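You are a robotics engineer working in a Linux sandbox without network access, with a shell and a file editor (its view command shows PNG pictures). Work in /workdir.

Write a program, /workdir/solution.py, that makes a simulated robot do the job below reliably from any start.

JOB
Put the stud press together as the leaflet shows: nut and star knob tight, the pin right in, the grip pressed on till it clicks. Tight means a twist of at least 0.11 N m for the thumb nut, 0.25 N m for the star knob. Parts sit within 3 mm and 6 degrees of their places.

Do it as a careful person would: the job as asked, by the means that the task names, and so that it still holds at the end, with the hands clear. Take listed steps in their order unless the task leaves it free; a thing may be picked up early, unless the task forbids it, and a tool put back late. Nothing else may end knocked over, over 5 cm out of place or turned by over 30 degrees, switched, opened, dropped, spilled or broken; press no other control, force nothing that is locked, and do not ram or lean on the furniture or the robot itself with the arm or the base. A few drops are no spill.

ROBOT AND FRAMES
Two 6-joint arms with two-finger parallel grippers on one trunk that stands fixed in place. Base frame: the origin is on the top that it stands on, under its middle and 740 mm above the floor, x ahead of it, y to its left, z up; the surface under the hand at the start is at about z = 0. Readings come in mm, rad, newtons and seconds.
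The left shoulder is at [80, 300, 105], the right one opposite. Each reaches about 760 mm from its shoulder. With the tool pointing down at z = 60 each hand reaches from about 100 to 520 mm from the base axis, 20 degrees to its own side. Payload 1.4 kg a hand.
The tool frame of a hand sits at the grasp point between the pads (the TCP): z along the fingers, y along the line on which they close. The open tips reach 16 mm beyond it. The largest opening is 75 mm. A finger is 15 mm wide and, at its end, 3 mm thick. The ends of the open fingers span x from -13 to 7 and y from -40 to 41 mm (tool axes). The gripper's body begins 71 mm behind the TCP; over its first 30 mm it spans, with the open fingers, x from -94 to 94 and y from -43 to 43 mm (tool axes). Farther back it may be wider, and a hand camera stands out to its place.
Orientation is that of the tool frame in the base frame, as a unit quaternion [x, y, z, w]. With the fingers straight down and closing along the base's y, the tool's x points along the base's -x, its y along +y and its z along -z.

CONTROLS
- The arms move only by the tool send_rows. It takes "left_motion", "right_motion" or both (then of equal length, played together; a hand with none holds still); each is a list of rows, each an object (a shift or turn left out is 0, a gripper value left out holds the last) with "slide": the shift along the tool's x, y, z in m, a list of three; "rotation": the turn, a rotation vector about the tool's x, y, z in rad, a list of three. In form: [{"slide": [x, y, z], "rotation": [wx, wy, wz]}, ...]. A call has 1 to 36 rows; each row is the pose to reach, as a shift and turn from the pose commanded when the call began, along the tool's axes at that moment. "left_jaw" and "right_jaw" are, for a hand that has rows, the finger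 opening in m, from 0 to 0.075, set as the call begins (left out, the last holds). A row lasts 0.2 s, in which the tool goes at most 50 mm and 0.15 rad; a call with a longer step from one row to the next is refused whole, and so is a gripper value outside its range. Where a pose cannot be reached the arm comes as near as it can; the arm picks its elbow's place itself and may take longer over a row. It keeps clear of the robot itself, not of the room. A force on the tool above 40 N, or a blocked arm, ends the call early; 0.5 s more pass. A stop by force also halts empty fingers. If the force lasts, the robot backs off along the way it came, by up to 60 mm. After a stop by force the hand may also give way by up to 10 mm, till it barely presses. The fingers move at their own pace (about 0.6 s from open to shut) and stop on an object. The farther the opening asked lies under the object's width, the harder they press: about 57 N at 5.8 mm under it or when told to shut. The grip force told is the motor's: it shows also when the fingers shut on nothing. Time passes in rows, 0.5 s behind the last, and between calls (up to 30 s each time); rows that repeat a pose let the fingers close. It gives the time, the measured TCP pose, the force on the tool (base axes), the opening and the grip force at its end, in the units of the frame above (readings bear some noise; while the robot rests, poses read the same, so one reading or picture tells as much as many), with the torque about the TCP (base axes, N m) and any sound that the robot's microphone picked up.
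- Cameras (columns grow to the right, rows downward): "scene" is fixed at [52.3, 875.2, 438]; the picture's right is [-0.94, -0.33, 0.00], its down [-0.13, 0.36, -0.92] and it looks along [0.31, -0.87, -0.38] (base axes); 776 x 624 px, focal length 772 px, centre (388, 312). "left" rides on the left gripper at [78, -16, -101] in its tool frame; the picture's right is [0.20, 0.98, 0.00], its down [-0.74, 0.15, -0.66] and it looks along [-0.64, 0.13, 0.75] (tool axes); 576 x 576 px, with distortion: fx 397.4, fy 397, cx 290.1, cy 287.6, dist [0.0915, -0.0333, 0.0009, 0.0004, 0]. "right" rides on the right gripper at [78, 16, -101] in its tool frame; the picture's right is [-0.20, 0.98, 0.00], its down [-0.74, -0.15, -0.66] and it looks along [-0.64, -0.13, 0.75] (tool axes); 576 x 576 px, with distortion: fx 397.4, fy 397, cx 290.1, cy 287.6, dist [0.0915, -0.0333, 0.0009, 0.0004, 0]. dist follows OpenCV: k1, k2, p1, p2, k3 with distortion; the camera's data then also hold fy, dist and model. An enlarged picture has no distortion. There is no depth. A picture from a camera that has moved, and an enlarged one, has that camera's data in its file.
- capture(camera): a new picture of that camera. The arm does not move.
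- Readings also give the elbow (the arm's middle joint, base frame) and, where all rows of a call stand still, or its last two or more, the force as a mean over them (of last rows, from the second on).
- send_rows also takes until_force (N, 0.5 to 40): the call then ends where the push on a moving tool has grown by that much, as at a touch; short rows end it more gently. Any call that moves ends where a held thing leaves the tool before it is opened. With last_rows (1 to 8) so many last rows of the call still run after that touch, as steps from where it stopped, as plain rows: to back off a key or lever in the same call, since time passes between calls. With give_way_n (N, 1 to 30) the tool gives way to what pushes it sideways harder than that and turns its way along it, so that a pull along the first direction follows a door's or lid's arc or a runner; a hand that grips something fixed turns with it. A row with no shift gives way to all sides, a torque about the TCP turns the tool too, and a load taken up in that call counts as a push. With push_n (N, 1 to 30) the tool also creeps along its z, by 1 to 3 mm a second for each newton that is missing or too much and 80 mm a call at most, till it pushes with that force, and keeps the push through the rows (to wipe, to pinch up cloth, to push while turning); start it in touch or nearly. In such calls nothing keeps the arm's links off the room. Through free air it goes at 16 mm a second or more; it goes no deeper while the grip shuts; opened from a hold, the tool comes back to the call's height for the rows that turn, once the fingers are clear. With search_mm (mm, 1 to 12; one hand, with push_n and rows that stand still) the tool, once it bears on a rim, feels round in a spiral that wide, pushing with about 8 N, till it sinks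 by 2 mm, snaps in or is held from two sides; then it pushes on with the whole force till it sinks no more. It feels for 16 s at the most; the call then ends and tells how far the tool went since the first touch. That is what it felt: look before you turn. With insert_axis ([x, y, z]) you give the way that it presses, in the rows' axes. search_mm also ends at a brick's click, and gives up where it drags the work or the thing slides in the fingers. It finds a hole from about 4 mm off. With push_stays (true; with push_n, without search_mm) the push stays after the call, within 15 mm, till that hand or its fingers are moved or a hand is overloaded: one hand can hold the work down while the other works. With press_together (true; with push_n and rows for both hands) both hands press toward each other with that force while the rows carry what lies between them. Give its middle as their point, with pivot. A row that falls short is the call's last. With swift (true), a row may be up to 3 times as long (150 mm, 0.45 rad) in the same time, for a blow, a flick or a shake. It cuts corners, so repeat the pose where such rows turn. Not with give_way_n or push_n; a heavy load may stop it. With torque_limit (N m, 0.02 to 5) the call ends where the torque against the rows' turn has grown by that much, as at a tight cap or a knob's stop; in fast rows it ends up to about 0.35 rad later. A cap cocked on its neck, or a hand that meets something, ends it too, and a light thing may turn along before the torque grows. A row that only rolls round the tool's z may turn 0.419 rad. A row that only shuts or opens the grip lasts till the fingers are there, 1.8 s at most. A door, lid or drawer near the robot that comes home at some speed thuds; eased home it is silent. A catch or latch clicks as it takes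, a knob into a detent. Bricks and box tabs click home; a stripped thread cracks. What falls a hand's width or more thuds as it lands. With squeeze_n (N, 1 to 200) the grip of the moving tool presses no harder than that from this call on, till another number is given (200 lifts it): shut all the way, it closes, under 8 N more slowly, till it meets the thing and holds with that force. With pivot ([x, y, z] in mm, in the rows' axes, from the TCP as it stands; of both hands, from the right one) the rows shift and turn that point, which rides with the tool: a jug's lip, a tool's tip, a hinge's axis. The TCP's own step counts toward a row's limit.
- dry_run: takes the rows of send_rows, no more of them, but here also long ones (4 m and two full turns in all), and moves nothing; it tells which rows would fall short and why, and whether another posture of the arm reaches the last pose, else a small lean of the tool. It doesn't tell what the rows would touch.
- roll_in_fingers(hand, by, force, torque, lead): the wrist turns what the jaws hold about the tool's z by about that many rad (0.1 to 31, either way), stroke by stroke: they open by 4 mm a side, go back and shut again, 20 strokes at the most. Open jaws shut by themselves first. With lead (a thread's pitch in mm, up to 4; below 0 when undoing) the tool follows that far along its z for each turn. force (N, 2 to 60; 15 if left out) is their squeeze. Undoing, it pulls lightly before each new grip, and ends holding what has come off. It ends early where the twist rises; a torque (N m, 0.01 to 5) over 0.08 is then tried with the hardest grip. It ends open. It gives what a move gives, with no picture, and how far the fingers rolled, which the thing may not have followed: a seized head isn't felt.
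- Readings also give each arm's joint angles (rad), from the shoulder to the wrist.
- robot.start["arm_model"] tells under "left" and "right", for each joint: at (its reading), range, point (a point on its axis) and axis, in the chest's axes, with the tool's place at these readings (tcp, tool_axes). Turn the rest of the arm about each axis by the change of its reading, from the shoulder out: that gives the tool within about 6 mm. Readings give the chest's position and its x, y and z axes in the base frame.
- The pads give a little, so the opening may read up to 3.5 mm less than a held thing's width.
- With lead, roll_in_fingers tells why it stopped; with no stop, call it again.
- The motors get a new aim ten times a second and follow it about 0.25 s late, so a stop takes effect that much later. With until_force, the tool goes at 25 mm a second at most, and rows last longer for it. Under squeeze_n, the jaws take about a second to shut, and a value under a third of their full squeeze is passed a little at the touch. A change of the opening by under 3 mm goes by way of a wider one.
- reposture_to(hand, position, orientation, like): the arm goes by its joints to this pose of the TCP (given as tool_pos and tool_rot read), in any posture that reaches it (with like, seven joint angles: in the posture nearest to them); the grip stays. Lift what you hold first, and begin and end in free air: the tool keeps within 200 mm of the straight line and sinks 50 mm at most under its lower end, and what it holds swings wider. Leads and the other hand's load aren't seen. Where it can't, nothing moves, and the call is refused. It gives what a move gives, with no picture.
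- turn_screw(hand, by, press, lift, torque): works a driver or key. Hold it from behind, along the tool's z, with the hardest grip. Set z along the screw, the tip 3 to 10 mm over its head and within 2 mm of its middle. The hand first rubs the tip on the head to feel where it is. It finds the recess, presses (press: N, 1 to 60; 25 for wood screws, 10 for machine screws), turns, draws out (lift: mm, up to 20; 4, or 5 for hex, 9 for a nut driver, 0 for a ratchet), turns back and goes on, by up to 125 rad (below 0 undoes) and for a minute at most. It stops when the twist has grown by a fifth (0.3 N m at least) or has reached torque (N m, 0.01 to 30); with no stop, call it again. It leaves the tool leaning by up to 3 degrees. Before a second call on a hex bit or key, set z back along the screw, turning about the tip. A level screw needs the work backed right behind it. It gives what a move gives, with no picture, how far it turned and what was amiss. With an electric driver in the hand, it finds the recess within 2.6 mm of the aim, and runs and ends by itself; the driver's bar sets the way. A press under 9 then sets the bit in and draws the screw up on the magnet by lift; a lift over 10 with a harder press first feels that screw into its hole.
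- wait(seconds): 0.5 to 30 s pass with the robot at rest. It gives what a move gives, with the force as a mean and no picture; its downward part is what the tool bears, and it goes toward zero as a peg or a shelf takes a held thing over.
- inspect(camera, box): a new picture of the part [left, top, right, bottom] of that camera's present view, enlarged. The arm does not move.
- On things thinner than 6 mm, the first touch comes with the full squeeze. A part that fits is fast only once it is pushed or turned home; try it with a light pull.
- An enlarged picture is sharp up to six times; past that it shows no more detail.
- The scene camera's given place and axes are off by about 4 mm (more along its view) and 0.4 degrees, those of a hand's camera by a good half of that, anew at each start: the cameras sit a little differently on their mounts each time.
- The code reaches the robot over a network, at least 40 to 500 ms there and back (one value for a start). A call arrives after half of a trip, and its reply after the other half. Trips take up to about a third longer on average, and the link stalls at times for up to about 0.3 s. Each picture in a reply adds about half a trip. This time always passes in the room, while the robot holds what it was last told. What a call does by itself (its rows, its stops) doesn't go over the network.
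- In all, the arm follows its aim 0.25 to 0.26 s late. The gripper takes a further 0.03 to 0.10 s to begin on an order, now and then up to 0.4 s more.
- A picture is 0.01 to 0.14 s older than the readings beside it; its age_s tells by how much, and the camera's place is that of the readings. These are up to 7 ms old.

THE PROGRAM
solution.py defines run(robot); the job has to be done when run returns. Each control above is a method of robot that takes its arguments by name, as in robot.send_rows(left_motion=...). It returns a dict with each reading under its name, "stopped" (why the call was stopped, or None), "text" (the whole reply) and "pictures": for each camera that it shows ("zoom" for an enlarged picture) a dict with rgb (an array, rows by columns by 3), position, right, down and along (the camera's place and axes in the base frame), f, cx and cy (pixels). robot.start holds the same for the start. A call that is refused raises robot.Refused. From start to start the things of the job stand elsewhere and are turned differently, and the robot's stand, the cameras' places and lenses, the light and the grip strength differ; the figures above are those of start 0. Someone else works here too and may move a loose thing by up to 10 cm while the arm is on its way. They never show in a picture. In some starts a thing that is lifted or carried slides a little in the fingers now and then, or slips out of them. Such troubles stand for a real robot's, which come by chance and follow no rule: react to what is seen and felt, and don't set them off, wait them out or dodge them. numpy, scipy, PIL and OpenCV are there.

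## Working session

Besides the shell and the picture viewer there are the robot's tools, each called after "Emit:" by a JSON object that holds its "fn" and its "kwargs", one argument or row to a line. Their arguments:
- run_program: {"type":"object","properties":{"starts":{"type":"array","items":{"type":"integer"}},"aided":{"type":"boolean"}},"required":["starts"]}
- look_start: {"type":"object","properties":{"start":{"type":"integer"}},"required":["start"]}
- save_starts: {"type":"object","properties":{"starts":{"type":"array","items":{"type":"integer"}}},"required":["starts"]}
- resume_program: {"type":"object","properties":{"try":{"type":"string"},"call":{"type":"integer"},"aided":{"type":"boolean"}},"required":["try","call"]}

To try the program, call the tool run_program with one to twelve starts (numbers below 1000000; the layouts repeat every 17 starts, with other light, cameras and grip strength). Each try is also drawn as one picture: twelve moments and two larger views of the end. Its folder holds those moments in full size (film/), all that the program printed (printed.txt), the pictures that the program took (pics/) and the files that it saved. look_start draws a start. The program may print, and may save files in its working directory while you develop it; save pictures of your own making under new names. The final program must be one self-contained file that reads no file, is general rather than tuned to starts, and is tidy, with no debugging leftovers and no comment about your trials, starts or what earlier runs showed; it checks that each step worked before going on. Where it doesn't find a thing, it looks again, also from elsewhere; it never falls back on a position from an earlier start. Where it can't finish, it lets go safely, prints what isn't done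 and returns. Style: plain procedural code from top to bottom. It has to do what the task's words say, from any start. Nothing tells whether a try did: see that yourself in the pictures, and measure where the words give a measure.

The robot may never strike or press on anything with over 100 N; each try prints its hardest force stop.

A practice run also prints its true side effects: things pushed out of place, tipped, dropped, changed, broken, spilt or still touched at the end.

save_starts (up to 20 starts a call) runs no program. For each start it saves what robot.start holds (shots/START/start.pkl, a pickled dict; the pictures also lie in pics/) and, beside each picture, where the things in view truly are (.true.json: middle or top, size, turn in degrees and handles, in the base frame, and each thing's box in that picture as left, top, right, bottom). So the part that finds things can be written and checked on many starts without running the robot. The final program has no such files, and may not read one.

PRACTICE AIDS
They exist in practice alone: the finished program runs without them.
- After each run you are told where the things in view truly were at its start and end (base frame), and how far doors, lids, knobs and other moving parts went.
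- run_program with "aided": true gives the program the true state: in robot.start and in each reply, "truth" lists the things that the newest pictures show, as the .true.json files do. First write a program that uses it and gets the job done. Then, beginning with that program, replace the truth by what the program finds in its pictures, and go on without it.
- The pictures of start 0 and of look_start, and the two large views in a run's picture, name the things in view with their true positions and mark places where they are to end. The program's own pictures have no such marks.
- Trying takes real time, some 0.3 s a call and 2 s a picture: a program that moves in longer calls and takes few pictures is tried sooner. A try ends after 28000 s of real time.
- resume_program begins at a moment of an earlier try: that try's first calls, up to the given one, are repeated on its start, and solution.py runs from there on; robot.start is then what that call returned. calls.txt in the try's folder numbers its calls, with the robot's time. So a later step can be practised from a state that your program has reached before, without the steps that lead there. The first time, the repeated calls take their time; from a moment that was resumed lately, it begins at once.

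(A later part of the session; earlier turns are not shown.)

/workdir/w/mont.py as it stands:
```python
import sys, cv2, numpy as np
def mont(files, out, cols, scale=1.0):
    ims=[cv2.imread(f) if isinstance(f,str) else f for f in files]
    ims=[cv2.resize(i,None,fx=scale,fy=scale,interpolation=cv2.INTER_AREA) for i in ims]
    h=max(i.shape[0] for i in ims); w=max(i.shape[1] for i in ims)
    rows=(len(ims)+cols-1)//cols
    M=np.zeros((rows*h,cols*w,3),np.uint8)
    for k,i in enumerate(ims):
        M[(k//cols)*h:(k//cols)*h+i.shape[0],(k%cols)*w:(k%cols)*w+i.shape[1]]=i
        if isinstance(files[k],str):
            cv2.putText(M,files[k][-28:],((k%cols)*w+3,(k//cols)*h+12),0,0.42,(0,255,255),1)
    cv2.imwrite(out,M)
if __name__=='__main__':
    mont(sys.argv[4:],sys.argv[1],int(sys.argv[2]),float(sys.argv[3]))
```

View /workdir/w/m.png

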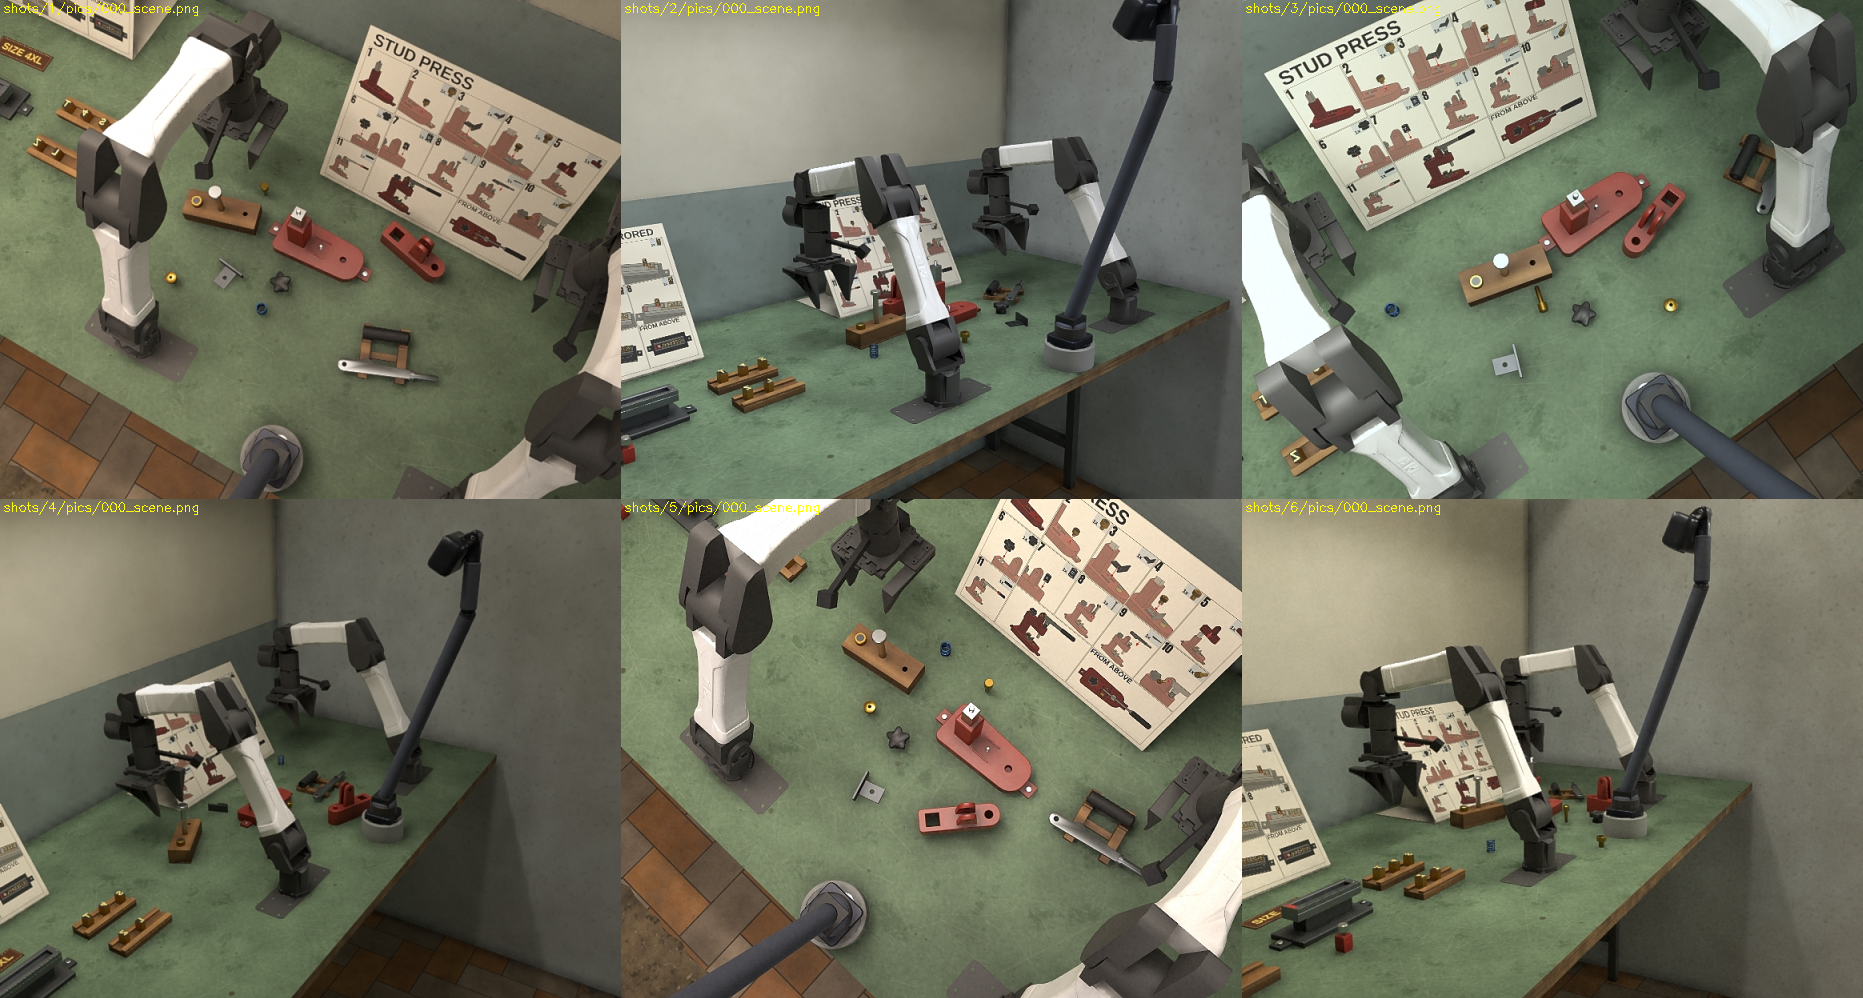

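```bash
cd /workdir; python3 w/mont.py w/m.png 3 0.8 shots/{7,8,9,10,11,12}/pics/000_scene.png;  python3 w/mont.py w/m2.png 2 1 shots/{13,14,15,16}/pics/000_scene.png
cat > solution.py <<'E'
import numpy as np
def run(robot):
    print(robot.start.get('truth'))
    for y in range(0,300,95):
        for x in range(20,450,95):
            r=robot.inspect(camera='scene',box=[x,y,x+125,y+100])
            p=r['pictures']['zoom']
            print(x,y,p['rgb'].shape,{k:v for k,v in p.items() if k!='rgb'})
    print(r['text'])
E
```

```text
(no output)
```

View /workdir/w/m.png

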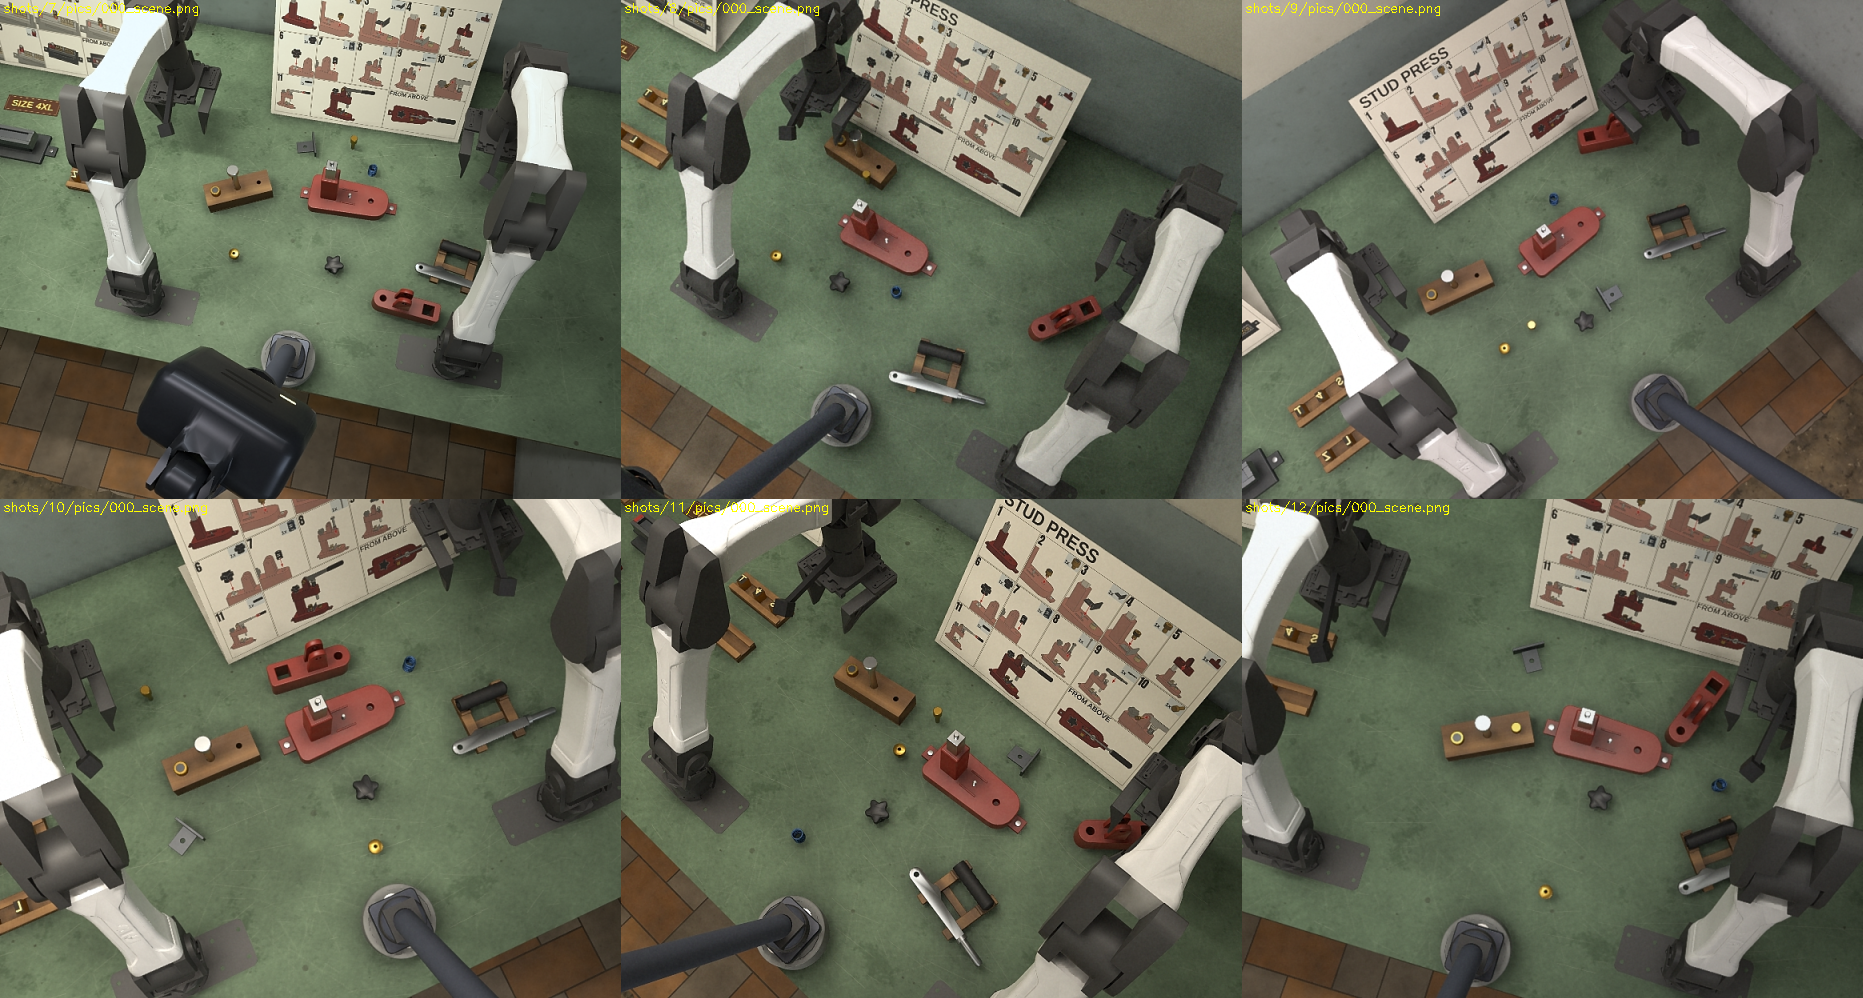

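View /workdir/w/m2.png

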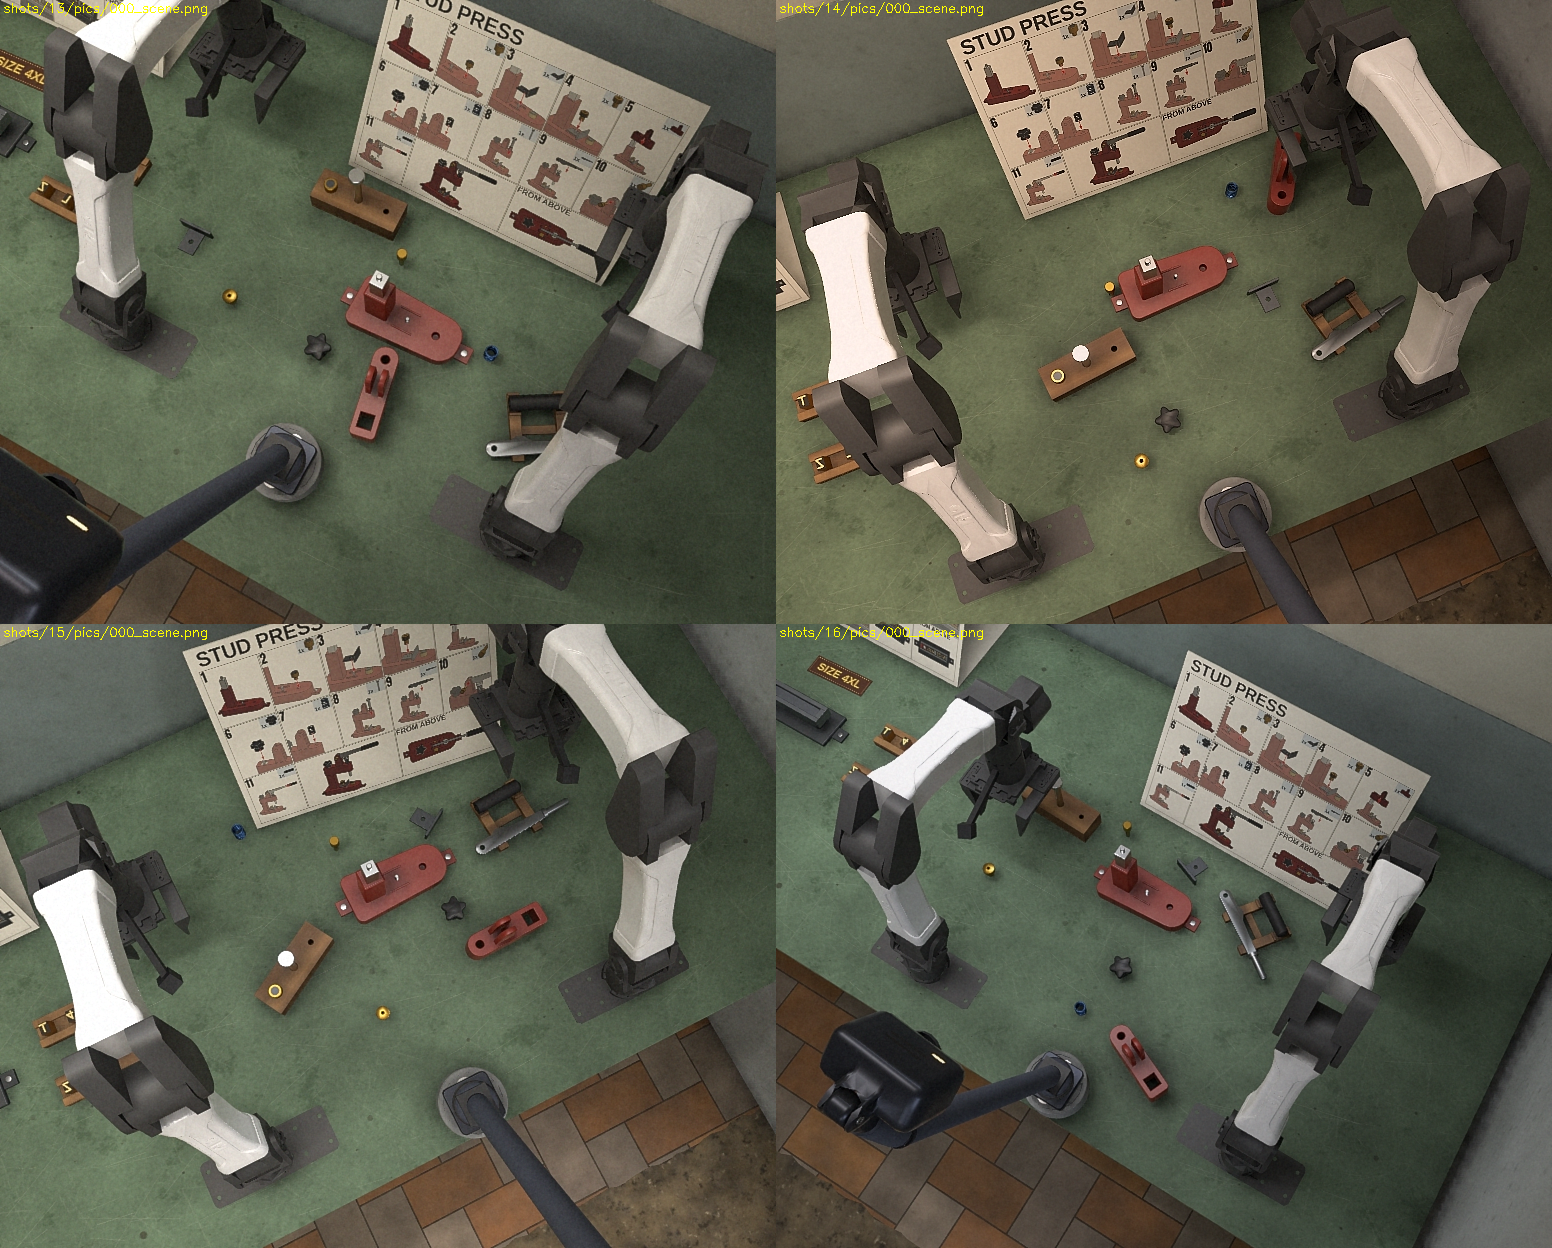

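Emit:
{"fn": "run_program", "kwargs": {
  "starts": [3],
  "aided": true
}}

```text
start 3: the program ran to its end; ended at 9 s after 20 calls; force stops 0; side effects: none; picture: runs/002_start3/film.png
truly, at the start (base frame, mm): lower die middle [299.0, 117.0, 37.0], turned -103.0 degrees; edge guide middle [175.0, 147.0, 10.0], turned -109.0 degrees; press head middle [232.0, -164.0, 48.0], turned 107.0 degrees; return spring middle [341.0, 248.0, 13.0], turned 108.0 degrees; press ram middle [289.0, 74.0, 58.0], turned -103.0 degrees; press lever middle [193.0, -389.0, 16.0], turned 28.0 degrees; pivot pin middle [231.0, 48.0, 6.0], turned 63.0 degrees; thumb nut middle [110.0, -110.0, 12.0], turned -19.0 degrees; star knob middle [175.0, 9.0, 13.0], turned 17.0 degrees; lever grip middle [239.0, -353.0, 23.0], turned 28.0 degrees; letter s type middle [325.0, 383.0, 24.0], turned -90.0 degrees; figure four type middle [325.0, 425.0, 24.0], turned 90.0 degrees; type stick middle [325.0, 425.0, 9.0], turned -90.0 degrees; letter t type middle [325.0, 467.0, 24.0], turned -90.0 degrees; lever rest middle [212.0, -368.0, 9.0], turned -62.0 degrees; type stick middle [230.0, 425.0, 9.0], turned -90.0 degrees
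truly, at the end (base frame, mm): lower die middle [299.0, 117.0, 37.0], turned -103.0 degrees; edge guide middle [175.0, 147.0, 10.0], turned -109.0 degrees; press head middle [232.0, -164.0, 48.0], turned 107.0 degrees; return spring middle [341.0, 248.0, 13.0], turned 108.0 degrees; press ram middle [289.0, 74.0, 58.0], turned -103.0 degrees; press lever middle [193.0, -389.0, 16.0], turned 28.0 degrees; pivot pin middle [231.0, 48.0, 6.0], turned 63.0 degrees; thumb nut middle [110.0, -110.0, 12.0], turned -19.0 degrees; star knob middle [175.0, 9.0, 13.0], turned 17.0 degrees; lever grip middle [239.0, -353.0, 23.0], turned 28.0 degrees; letter s type middle [325.0, 383.0, 24.0], turned -90.0 degrees; figure four type middle [325.0, 425.0, 24.0], turned 90.0 degrees; type stick middle [325.0, 425.0, 9.0], turned -90.0 degrees; letter t type middle [325.0, 467.0, 24.0], turned -90.0 degrees; lever rest middle [212.0, -368.0, 9.0], turned -62.0 degrees; type stick middle [230.0, 425.0, 9.0], turned -90.0 degrees
 array([-0.8093,  0.529 , -0.2554]), 'along': array([ 0.2138, -0.1398, -0.9668]), 'f': 5321.6, 'cx': 2284.5, 'cy': 759.0, 'age_s': 0.103}
115 190 (624, 776, 3) {'position': array([  50.6,  136.2, 1052.4]), 'right': array([-0.5471, -0.837 ,  0.    ]), 'down': array([-0.8093,  0.529 , -0.2554]), 'along': array([ 0.2138, -0.1398, -0.9668]), 'f': 5321.6, 'cx': 1694.8, 'cy': 759.0, 'age_s': 0.104}
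210 190 (624, 776, 3) {'position': array([  50.6,  136.2, 1052.4]), 'right': array([-0.5471, -0.837 ,  0.    ]), 'down': array([-0.8093,  0.529 , -0.2554]), 'along': array([ 0.2138, -0.1398, -0.9668]), 'f': 5321.6, 'cx': 1105.0, 'cy': 759.0, 'age_s': 0.075}
305 190 (624, 776, 3) {'position': array([  50.6,  136.2, 1052.4]), 'right': array([-0.5471, -0.837 ,  0.    ]), 'down': array([-0.8093,  0.529 , -0.2554]), 'along': array([ 0.2138, -0.1398, -0.9668]), 'f': 5321.6, 'cx': 515.3, 'cy': 759.0, 'age_s': 0.056}
400 190 (624, 776, 3) {'position': array([  50.6,  136.2, 1052.4]), 'right': array([-0.5471, -0.837 ,  0.    ]), 'down': array([-0.8093,  0.529 , -0.2554]), 'along': array([ 0.2138, -0.1398, -0.9668]), 'f': 5321.6, 'cx': -74.5, 'cy': 759.0, 'age_s': 0.05}
20 285 (624, 776, 3) {'position': array([  50.6,  136.2, 1052.4]), 'right': array([-0.5471, -0.837 ,  0.    ]), 'down': array([-0.8093,  0.529 , -0.2554]), 'along': array([ 0.2138, -0.1398, -0.9668]), 'f': 5321.6, 'cx': 2284.5, 'cy': 169.2, 'age_s': 0.098}
115 285 (624, 776, 3) {'position': array([  50.6,  136.2, 1052.4]), 'right': array([-0.5471, -0.837 ,  0.    ]), 'down': array([-0.8093,  0.529 , -0.2554]), 'along': array([ 0.2138, -0.1398, -0.9668]), 'f': 5321.6, 'cx': 1694.8, 'cy': 169.2, 'age_s': 0.049}
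210 285 (624, 776, 3) {'position': array([  50.6,  136.2, 1052.4]), 'right': array([-0.5471, -0.837 ,  0.    ]), 'down': array([-0.8093,  0.529 , -0.2554]), 'along': array([ 0.2138, -0.1398, -0.9668]), 'f': 5321.6, 'cx': 1105.0, 'cy': 169.2, 'age_s': 0.067}
305 285 (624, 776, 3) {'position': array([  50.6,  136.2, 1052.4]), 'right': array([-0.5471, -0.837 ,  0.    ]), 'down': array([-0.8093,  0.529 , -0.2554]), 'along': array([ 0.2138, -0.1398, -0.9668]), 'f': 5321.6, 'cx': 515.3, 'cy': 169.2, 'age_s': 0.086}
400 285 (624, 776, 3) {'position': array([  50.6,  136.2, 1052.4]), 'right': array([-0.5471, -0.837 ,  0.    ]), 'down': array([-0.8093,  0.529 , -0.2554]), 'along': array([ 0.2138, -0.1398, -0.9668]), 'f': 5321.6, 'cx': -74.5, 'cy': 169.2, 'age_s': 0.047}
6.21 times; it has an f, cx and cy of its own
```

```bash
cd /workdir; ls runs/002_start3 runs/002_start3/pics | head -30; cat runs/002_start3/calls.txt | head -3; head -c 3000 runs/002_start3/printed.txt; python3 - <<'E'
import cv2,json,glob,numpy as np
M=np.zeros((2500,3300,3),np.uint8)
for f in sorted(glob.glob('runs/002_start3/pics/*zoom*.png')):
    j=json.load(open(f[:-4]+'.json')); im=cv2.imread(f)
    x=int(round(2284.5-j['cx'])); y=int(round(1938.6-j['cy']))
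    y=max(y,0)
    M[y:y+624,x:x+776]=im
cv2.imwrite('w/big.png',M)
s=6.208
src=np.float32([[(1265-1242)/.8,72/.8],[(1542-1242)/.8,-62/.8],[(1596-1242)/.8,117/.8],[(1367-1242)/.8,230/.8]])
src=(src-[20,0])*s
H=cv2.getPerspectiveTransform(np.float32(src),np.float32([[0,0],[2100,0],[2100,1500],[0,1500]]))
cv2.imwrite('w/leaf.png',cv2.warpPerspective(M,H,(2100,1500),flags=cv2.INTER_CUBIC))
E
```

```text
runs/002_start3:
calls.txt
film
film.png
pics
printed.txt
solution.py

runs/002_start3/pics:
000_left.json
000_left.png
000_right.json
000_right.png
000_scene.json
000_scene.png
001_zoom.json
001_zoom.png
002_zoom.json
002_zoom.png
003_zoom.json
003_zoom.png
004_zoom.json
004_zoom.png
005_zoom.json
005_zoom.png
006_zoom.json
006_zoom.png
007_zoom.json
007_zoom.png
008_zoom.json
1 0.2 s inspect
2 0.6 s inspect
3 1.0 s inspect
[{'name': 'lower die', 'centre': [299.0, 117.0, 37.0], 'size': [20.0, 20.0, 22.0], 'yaw': -103.0, 'tilt': 0, 'foot_top_z': [26.0, 48.0]}, {'name': 'edge guide', 'centre': [175.0, 147.0, 10.0], 'size': [40.0, 52.0, 20.0], 'yaw': -109.0, 'tilt': 0, 'foot_top_z': [0.0, 20.0]}, {'name': 'press head', 'centre': [232.0, -164.0, 48.0], 'size': [128.0, 36.0, 96.0], 'yaw': 107.0, 'tilt': 0, 'foot_top_z': [0.0, 96.0]}, {'name': 'return spring', 'centre': [341.0, 248.0, 13.0], 'size': [19.0, 19.0, 26.0], 'yaw': 108.0, 'tilt': 0, 'foot_top_z': [0.0, 26.0]}, {'name': 'press ram', 'centre': [289.0, 74.0, 58.0], 'size': [23.0, 23.0, 108.0], 'yaw': -103.0, 'tilt': 0, 'foot_top_z': [4.0, 112.0]}, {'name': 'press lever', 'centre': [193.0, -389.0, 16.0], 'size': [27.0, 18.0, 171.0], 'yaw': 28.0, 'tilt': 90, 'foot_top_z': [7.0, 25.0]}, {'name': 'pivot pin', 'centre': [231.0, 48.0, 6.0], 'size': [15.0, 15.0, 43.0], 'yaw': 63.0, 'tilt': 83, 'foot_top_z': [-7.0, 19.0]}, {'name':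 'thumb nut', 'centre': [110.0, -110.0, 12.0], 'size': [21.0, 21.0, 24.0], 'yaw': -19.0, 'tilt': 0, 'foot_top_z': [0.0, 24.0]}, {'name': 'star knob', 'centre': [175.0, 9.0, 13.0], 'size': [36.0, 38.0, 25.0], 'yaw': 17.0, 'tilt': 0, 'foot_top_z': [0.0, 25.0]}, {'name': 'lever grip', 'centre': [239.0, -353.0, 23.0], 'size': [22.0, 22.0, 80.0], 'yaw': 28.0, 'tilt': 90, 'foot_top_z': [10.0, 36.0]}, {'name': 'letter s type', 'centre': [325.0, 383.0, 24.0], 'size': [12.0, 18.0, 23.0], 'yaw': -90.0, 'tilt': 0, 'foot_top_z': [12.0, 35.0]}, {'name': 'figure four type', 'centre': [325.0, 425.0, 24.0], 'size': [13.0, 18.0, 23.0], 'yaw': 90.0, 'tilt': 0, 'foot_top_z': [12.0, 35.0]}, {'name': 'type stick', 'centre': [325.0, 425.0, 9.0], 'size': [126.0, 44.0, 17.0], 'yaw': -90.0, 'tilt': 0, 'foot_top_z': [0.0, 17.0]}, {'name': 'letter t type', 'centre': [325.0, 467.0, 24.0], 'size': [14.0, 18.0, 23.0], 'yaw': -90.0, 'tilt': 0, 'foot_top_z': [12.0, 35.0]}, {'name': 'lever rest', 'centre': [212.0, -368.0, 9.0], 'size': [80.0, 94.0, 17.0], 'yaw': -62.0, 'tilt': 0, 'foot_top_z': [0.0, 17.0]}, {'name': 'type stick', 'centre': [230.0, 425.0, 9.0], 'size': [126.0, 44.0, 17.0], 'yaw': -90.0, 'tilt': 0, 'foot_top_z': [0.0, 17.0]}]
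20 0 (624, 776, 3) {'position': array([  50.6,  136.2, 1052.4]), 'right': array([-0.5471, -0.837 ,  0.    ]), 'down': array([-0.8093,  0.529 , -0.2554]), 'along': array([ 0.2138, -0.1398, -0.9668]), 'f': 5321.6, 'cx': 2284.5, 'cy': 1936.9, 'age_s': 0.047}
115 0 (624, 776, 3) {'position': array([  50.6,  136.2, 1052.4]), 'right': array([-0.5471, -0.837 ,  0.    ]), 'down': array([-0.8093,  0.529 , -0.2554]), 'along': array([ 0.2138, -0.1398, -0.9668]), 'f': 5321.6, 'cx': 1694.8, 'cy': 1936.9, 'age_s': 0.075}
210 0 (624, 776, 3) {'position': array([  50.6,  136.2, 1052.4]), 'right': array([-0.5471, -0.837 ,  0.    ]), 'down': array([-0.8093,  0.529 , -0.2554]), 'along': array([ 0.2138, -0.1398, -0.9668]), 'f': 5321.6, 'cx': 1105.0, 'cy': 1936.9, 'age_s': 0.083}
305 0 (624, 776, 3) {'position':
```

View /workdir/w/leaf.png

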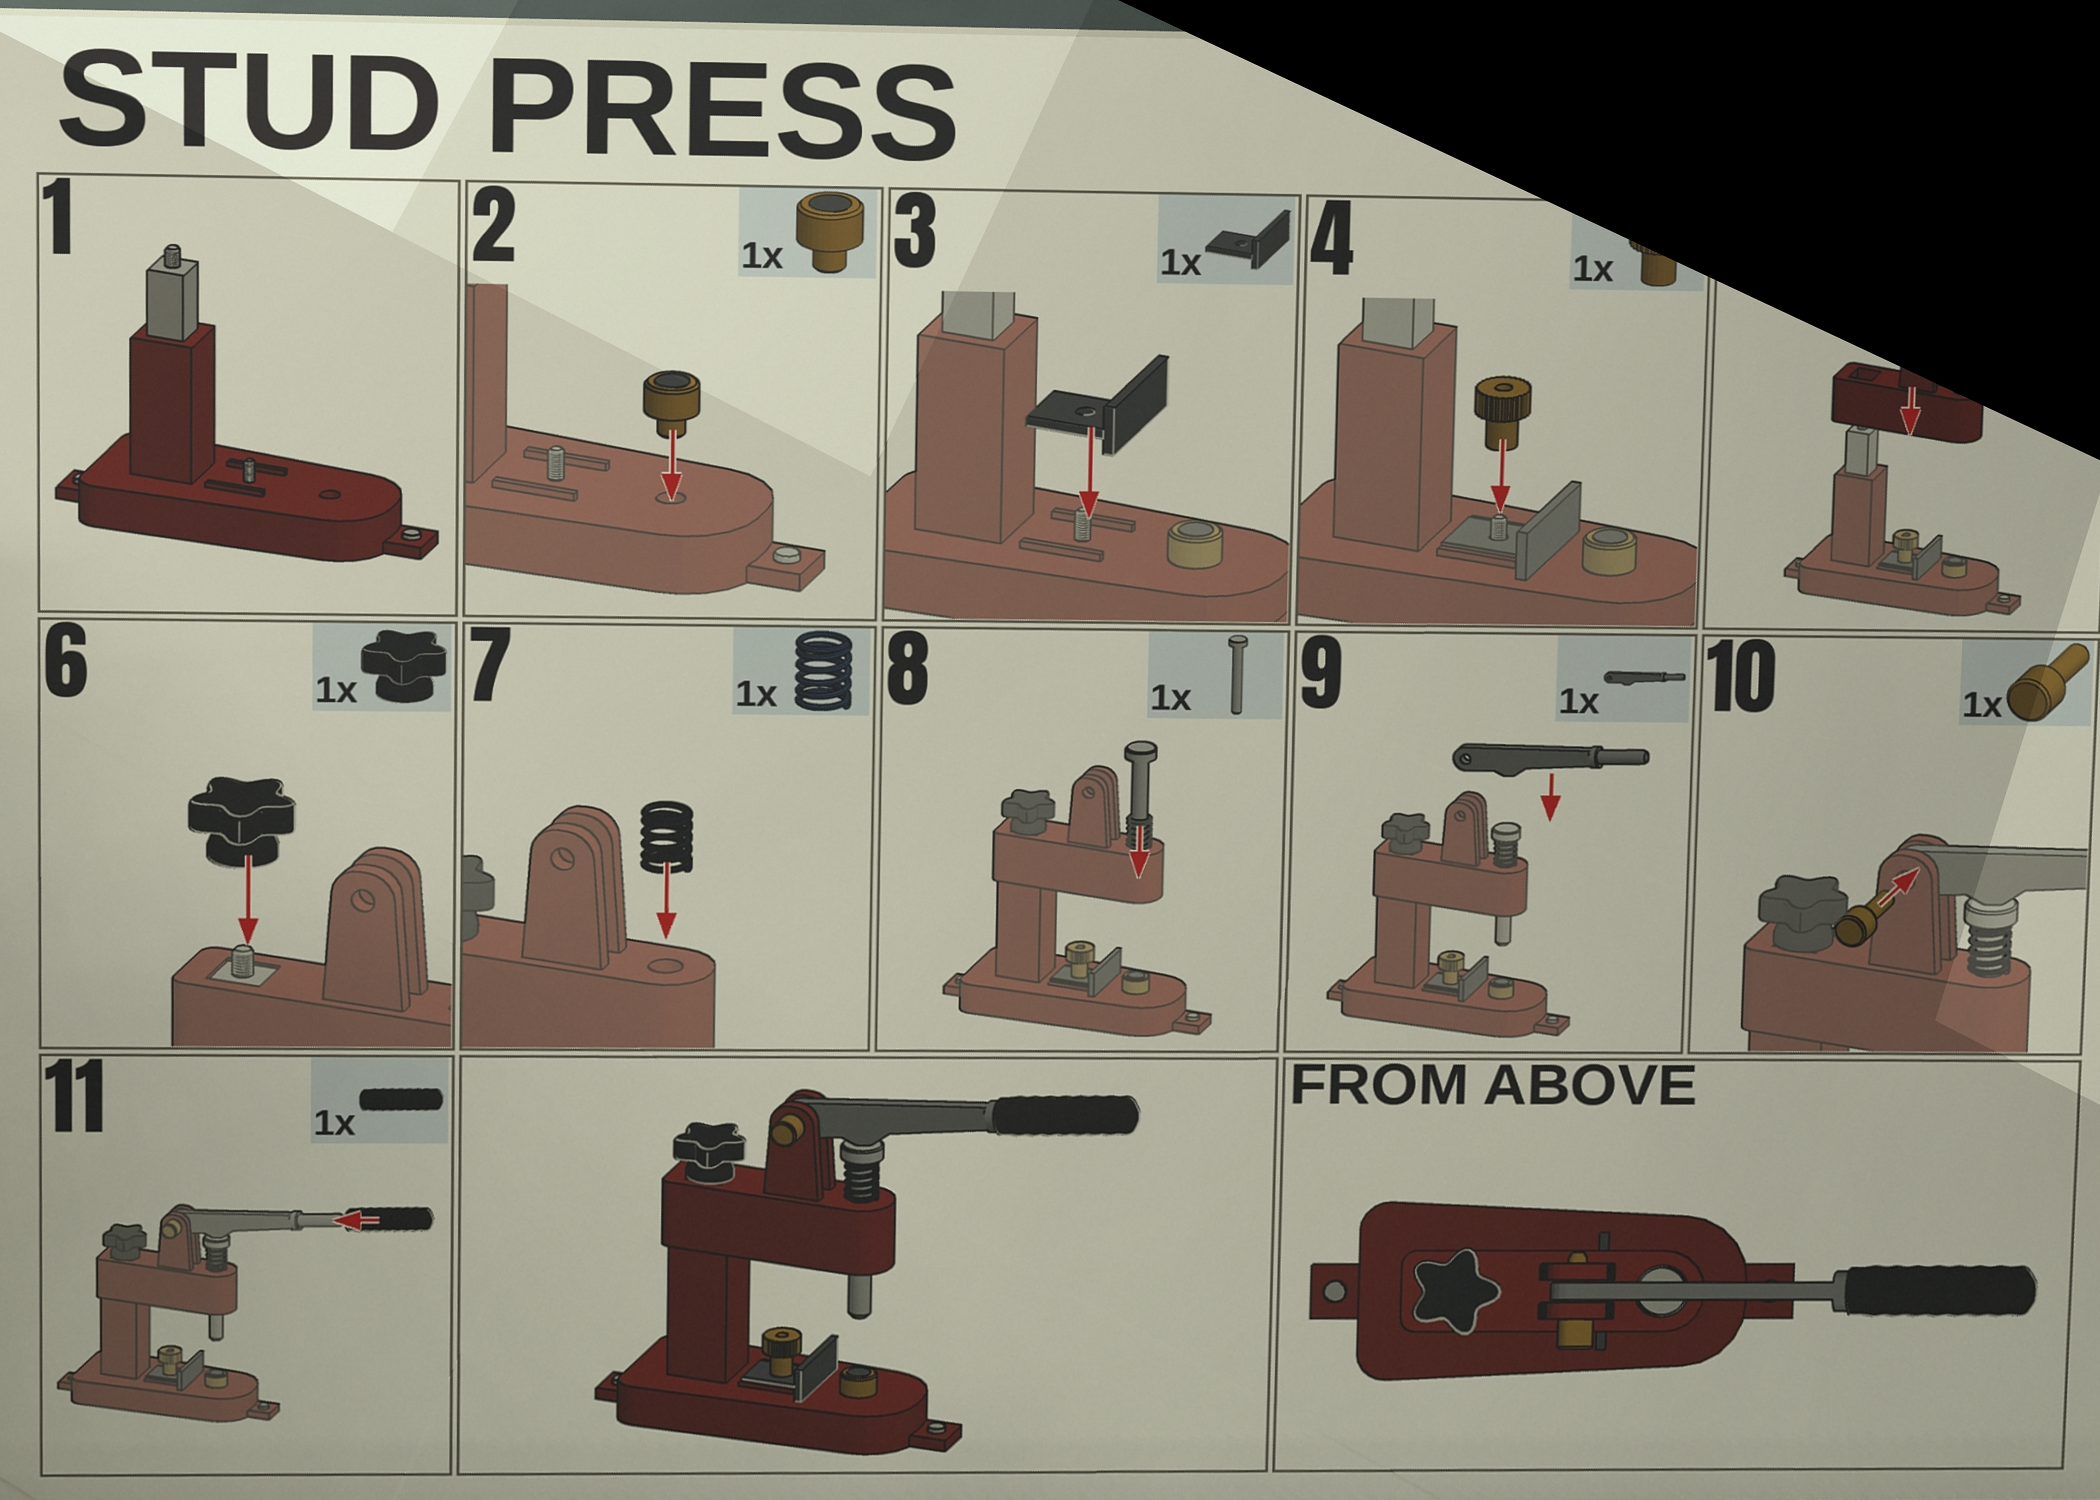

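```bash
cd /workdir; cp w/leaf.png w/leaflet_keep.png; cat > solution.py <<'E'
import numpy as np, time, pickle, os, sys
def run(robot):
    f=open('log.txt','w')
    print(os.getcwd(), sys.version, os.cpu_count(), file=f)
    def row(s,r=(0,0,0)): return {'slide':[x/1000 for x in s],'rotation':list(r)}
    def show(tag,r,full=False):
        if full: print(r['text'],list(r.keys()),list(r['pictures'].keys()),file=f)
        print(tag,round(time.time()-t0,1),r['t'],r['right_tool_pos'],r['right_tool_rot'],r['right_ft_force'],r['right_joint angles'],r['stopped'],file=f)
    t0=time.time()
    show('start',robot.start)
    show('still',robot.send_rows(right_motion=[row((0,0,0))]),True)
    show('still',robot.send_rows(right_motion=[row((0,0,0))]*3),True)
    show('up',robot.send_rows(right_motion=[row((0,0,-20*i)) for i in range(1,6)]))
    show('wait',robot.wait(seconds=1),True)
    show('wait',robot.wait(seconds=3))
    for ax in range(3):
        for sg in (1,-1):
            for i in range(6):
                s=[0,0,0]; s[ax]=sg
                show(f'step {s}',robot.send_rows(right_motion=[row(s)]))
    r=robot.dry_run(right_motion=[row((-400,0,0))]); print(r,file=f)
    r=robot.capture(camera='right'); print(r['text'],list(r.keys()),time.time()-t0,file=f)
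    r=robot.inspect(camera='right',box=[144,144,432,432]); print(r['text'],list(r.keys()),r['pictures']['zoom']['rgb'].shape,time.time()-t0,file=f)
    r=robot.inspect(camera='right',box=[144,144,432,250]); print(r['text'],list(r.keys()),r['pictures']['zoom']['rgb'].shape,time.time()-t0,file=f)
    show('down',robot.send_rows(right_motion=[row((0,0,20*i)) for i in range(1,10)],right_jaw=0.0))
    show('touch',robot.send_rows(right_motion=[row((0,0,2*i)) for i in range(1,25)],until_force=5),True)
    show('still',robot.send_rows(right_motion=[row((0,0,0))]*3))
    for i in range(6):
        show('press',robot.send_rows(right_motion=[row((0,0,2))]*3))
    show('up',robot.send_rows(right_motion=[row((0,0,-10*i)) for i in range(1,4)]))
    show('push',robot.send_rows(right_motion=[row((0,0,0))]*15,push_n=5),True)
    show('still',robot.send_rows(right_motion=[row((0,0,0))]*3))
    show('search',robot.send_rows(right_motion=[row((0,0,0))]*15,push_n=10,search_mm=3),True)
    show('up',robot.send_rows(right_motion=[row((0,0,-10*i)) for i in range(1,10)]))
    show('repos',robot.reposture_to(hand='right',position=[400,-300,200],orientation=[0,1,0,0]),True)
    show('still',robot.send_rows(right_motion=[row((0,0,0))]*3))
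    show('roll',robot.roll_in_fingers(hand='right',by=3),True)
E
```

```text
(no output)
```

Emit:
{"fn": "run_program", "kwargs": {
  "starts": [1]
}}

```text
start 1: the program crashed; ended at 78 s after 60 calls; force stops 0; side effects: none; picture: runs/003_start1/film.png
truly, at the start (base frame, mm): lower die middle [317.0, 334.0, 37.0], turned -75.0 degrees; edge guide middle [227.0, 226.0, 10.0], turned -9.0 degrees; press head middle [421.0, -53.0, 48.0], turned -105.0 degrees; return spring middle [205.0, 138.0, 13.0], turned 139.0 degrees; press ram middle [328.0, 290.0, 58.0], turned -75.0 degrees; press lever middle [214.0, -104.0, 16.0], turned 19.0 degrees; pivot pin middle [402.0, 242.0, 22.0], turned -22.0 degrees; thumb nut middle [177.0, 306.0, 12.0], turned -177.0 degrees; star knob middle [260.0, 131.0, 13.0], turned 177.0 degrees; lever grip middle [265.0, -76.0, 23.0], turned 19.0 degrees; parts block middle [328.0, 290.0, 18.0], turned -75.0 degrees; lever rest middle [237.0, -86.0, 9.0], turned -71.0 degrees; letter s type middle [375.0, 583.0, 24.0], turned -90.0 degrees; press leaflet middle [576.0, -41.0, 133.0], turned -92.0 degrees; figure four type middle [375.0, 625.0, 24.0], turned 90.0 degrees; type stick middle [375.0, 625.0, 9.0], turned -90.0 degrees
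truly, at the end (base frame, mm): lower die middle [317.0, 334.0, 37.0], turned -75.0 degrees; edge guide middle [227.0, 226.0, 10.0], turned -9.0 degrees; press head middle [421.0, -53.0, 48.0], turned -105.0 degrees; return spring middle [205.0, 138.0, 13.0], turned 139.0 degrees; press ram middle [328.0, 290.0, 58.0], turned -75.0 degrees; press lever middle [214.0, -104.0, 16.0], turned 19.0 degrees; pivot pin middle [402.0, 242.0, 22.0], turned -22.0 degrees; thumb nut middle [177.0, 306.0, 12.0], turned -177.0 degrees; star knob middle [260.0, 131.0, 13.0], turned 177.0 degrees; lever grip middle [265.0, -76.0, 23.0], turned 19.0 degrees; parts block middle [328.0, 290.0, 18.0], turned -75.0 degrees; lever rest middle [237.0, -86.0, 9.0], turned -71.0 degrees; letter s type middle [375.0, 583.0, 24.0], turned -90.0 degrees; press leaflet middle [576.0, -41.0, 133.0], turned -92.0 degrees; figure four type middle [375.0, 625.0, 24.0], turned 90.0 degrees; type stick middle [375.0, 625.0, 9.0], turned -90.0 degrees
Traceback (most recent call last):
  File "solution.py", line 35, in run
    show('repos',robot.reposture_to(hand='right',position=[400,-300,200],orientation=[0,1,0,0]),True)
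                 ~~~~~~~~~~~~~~~~~~^^^^^^^^^^^^^^^^^^^^^^^^^^^^^^^^^^^^^^^^^^^^^^^^^^^^^^^^^^^^
Refused: it found no way there; nothing moved
```

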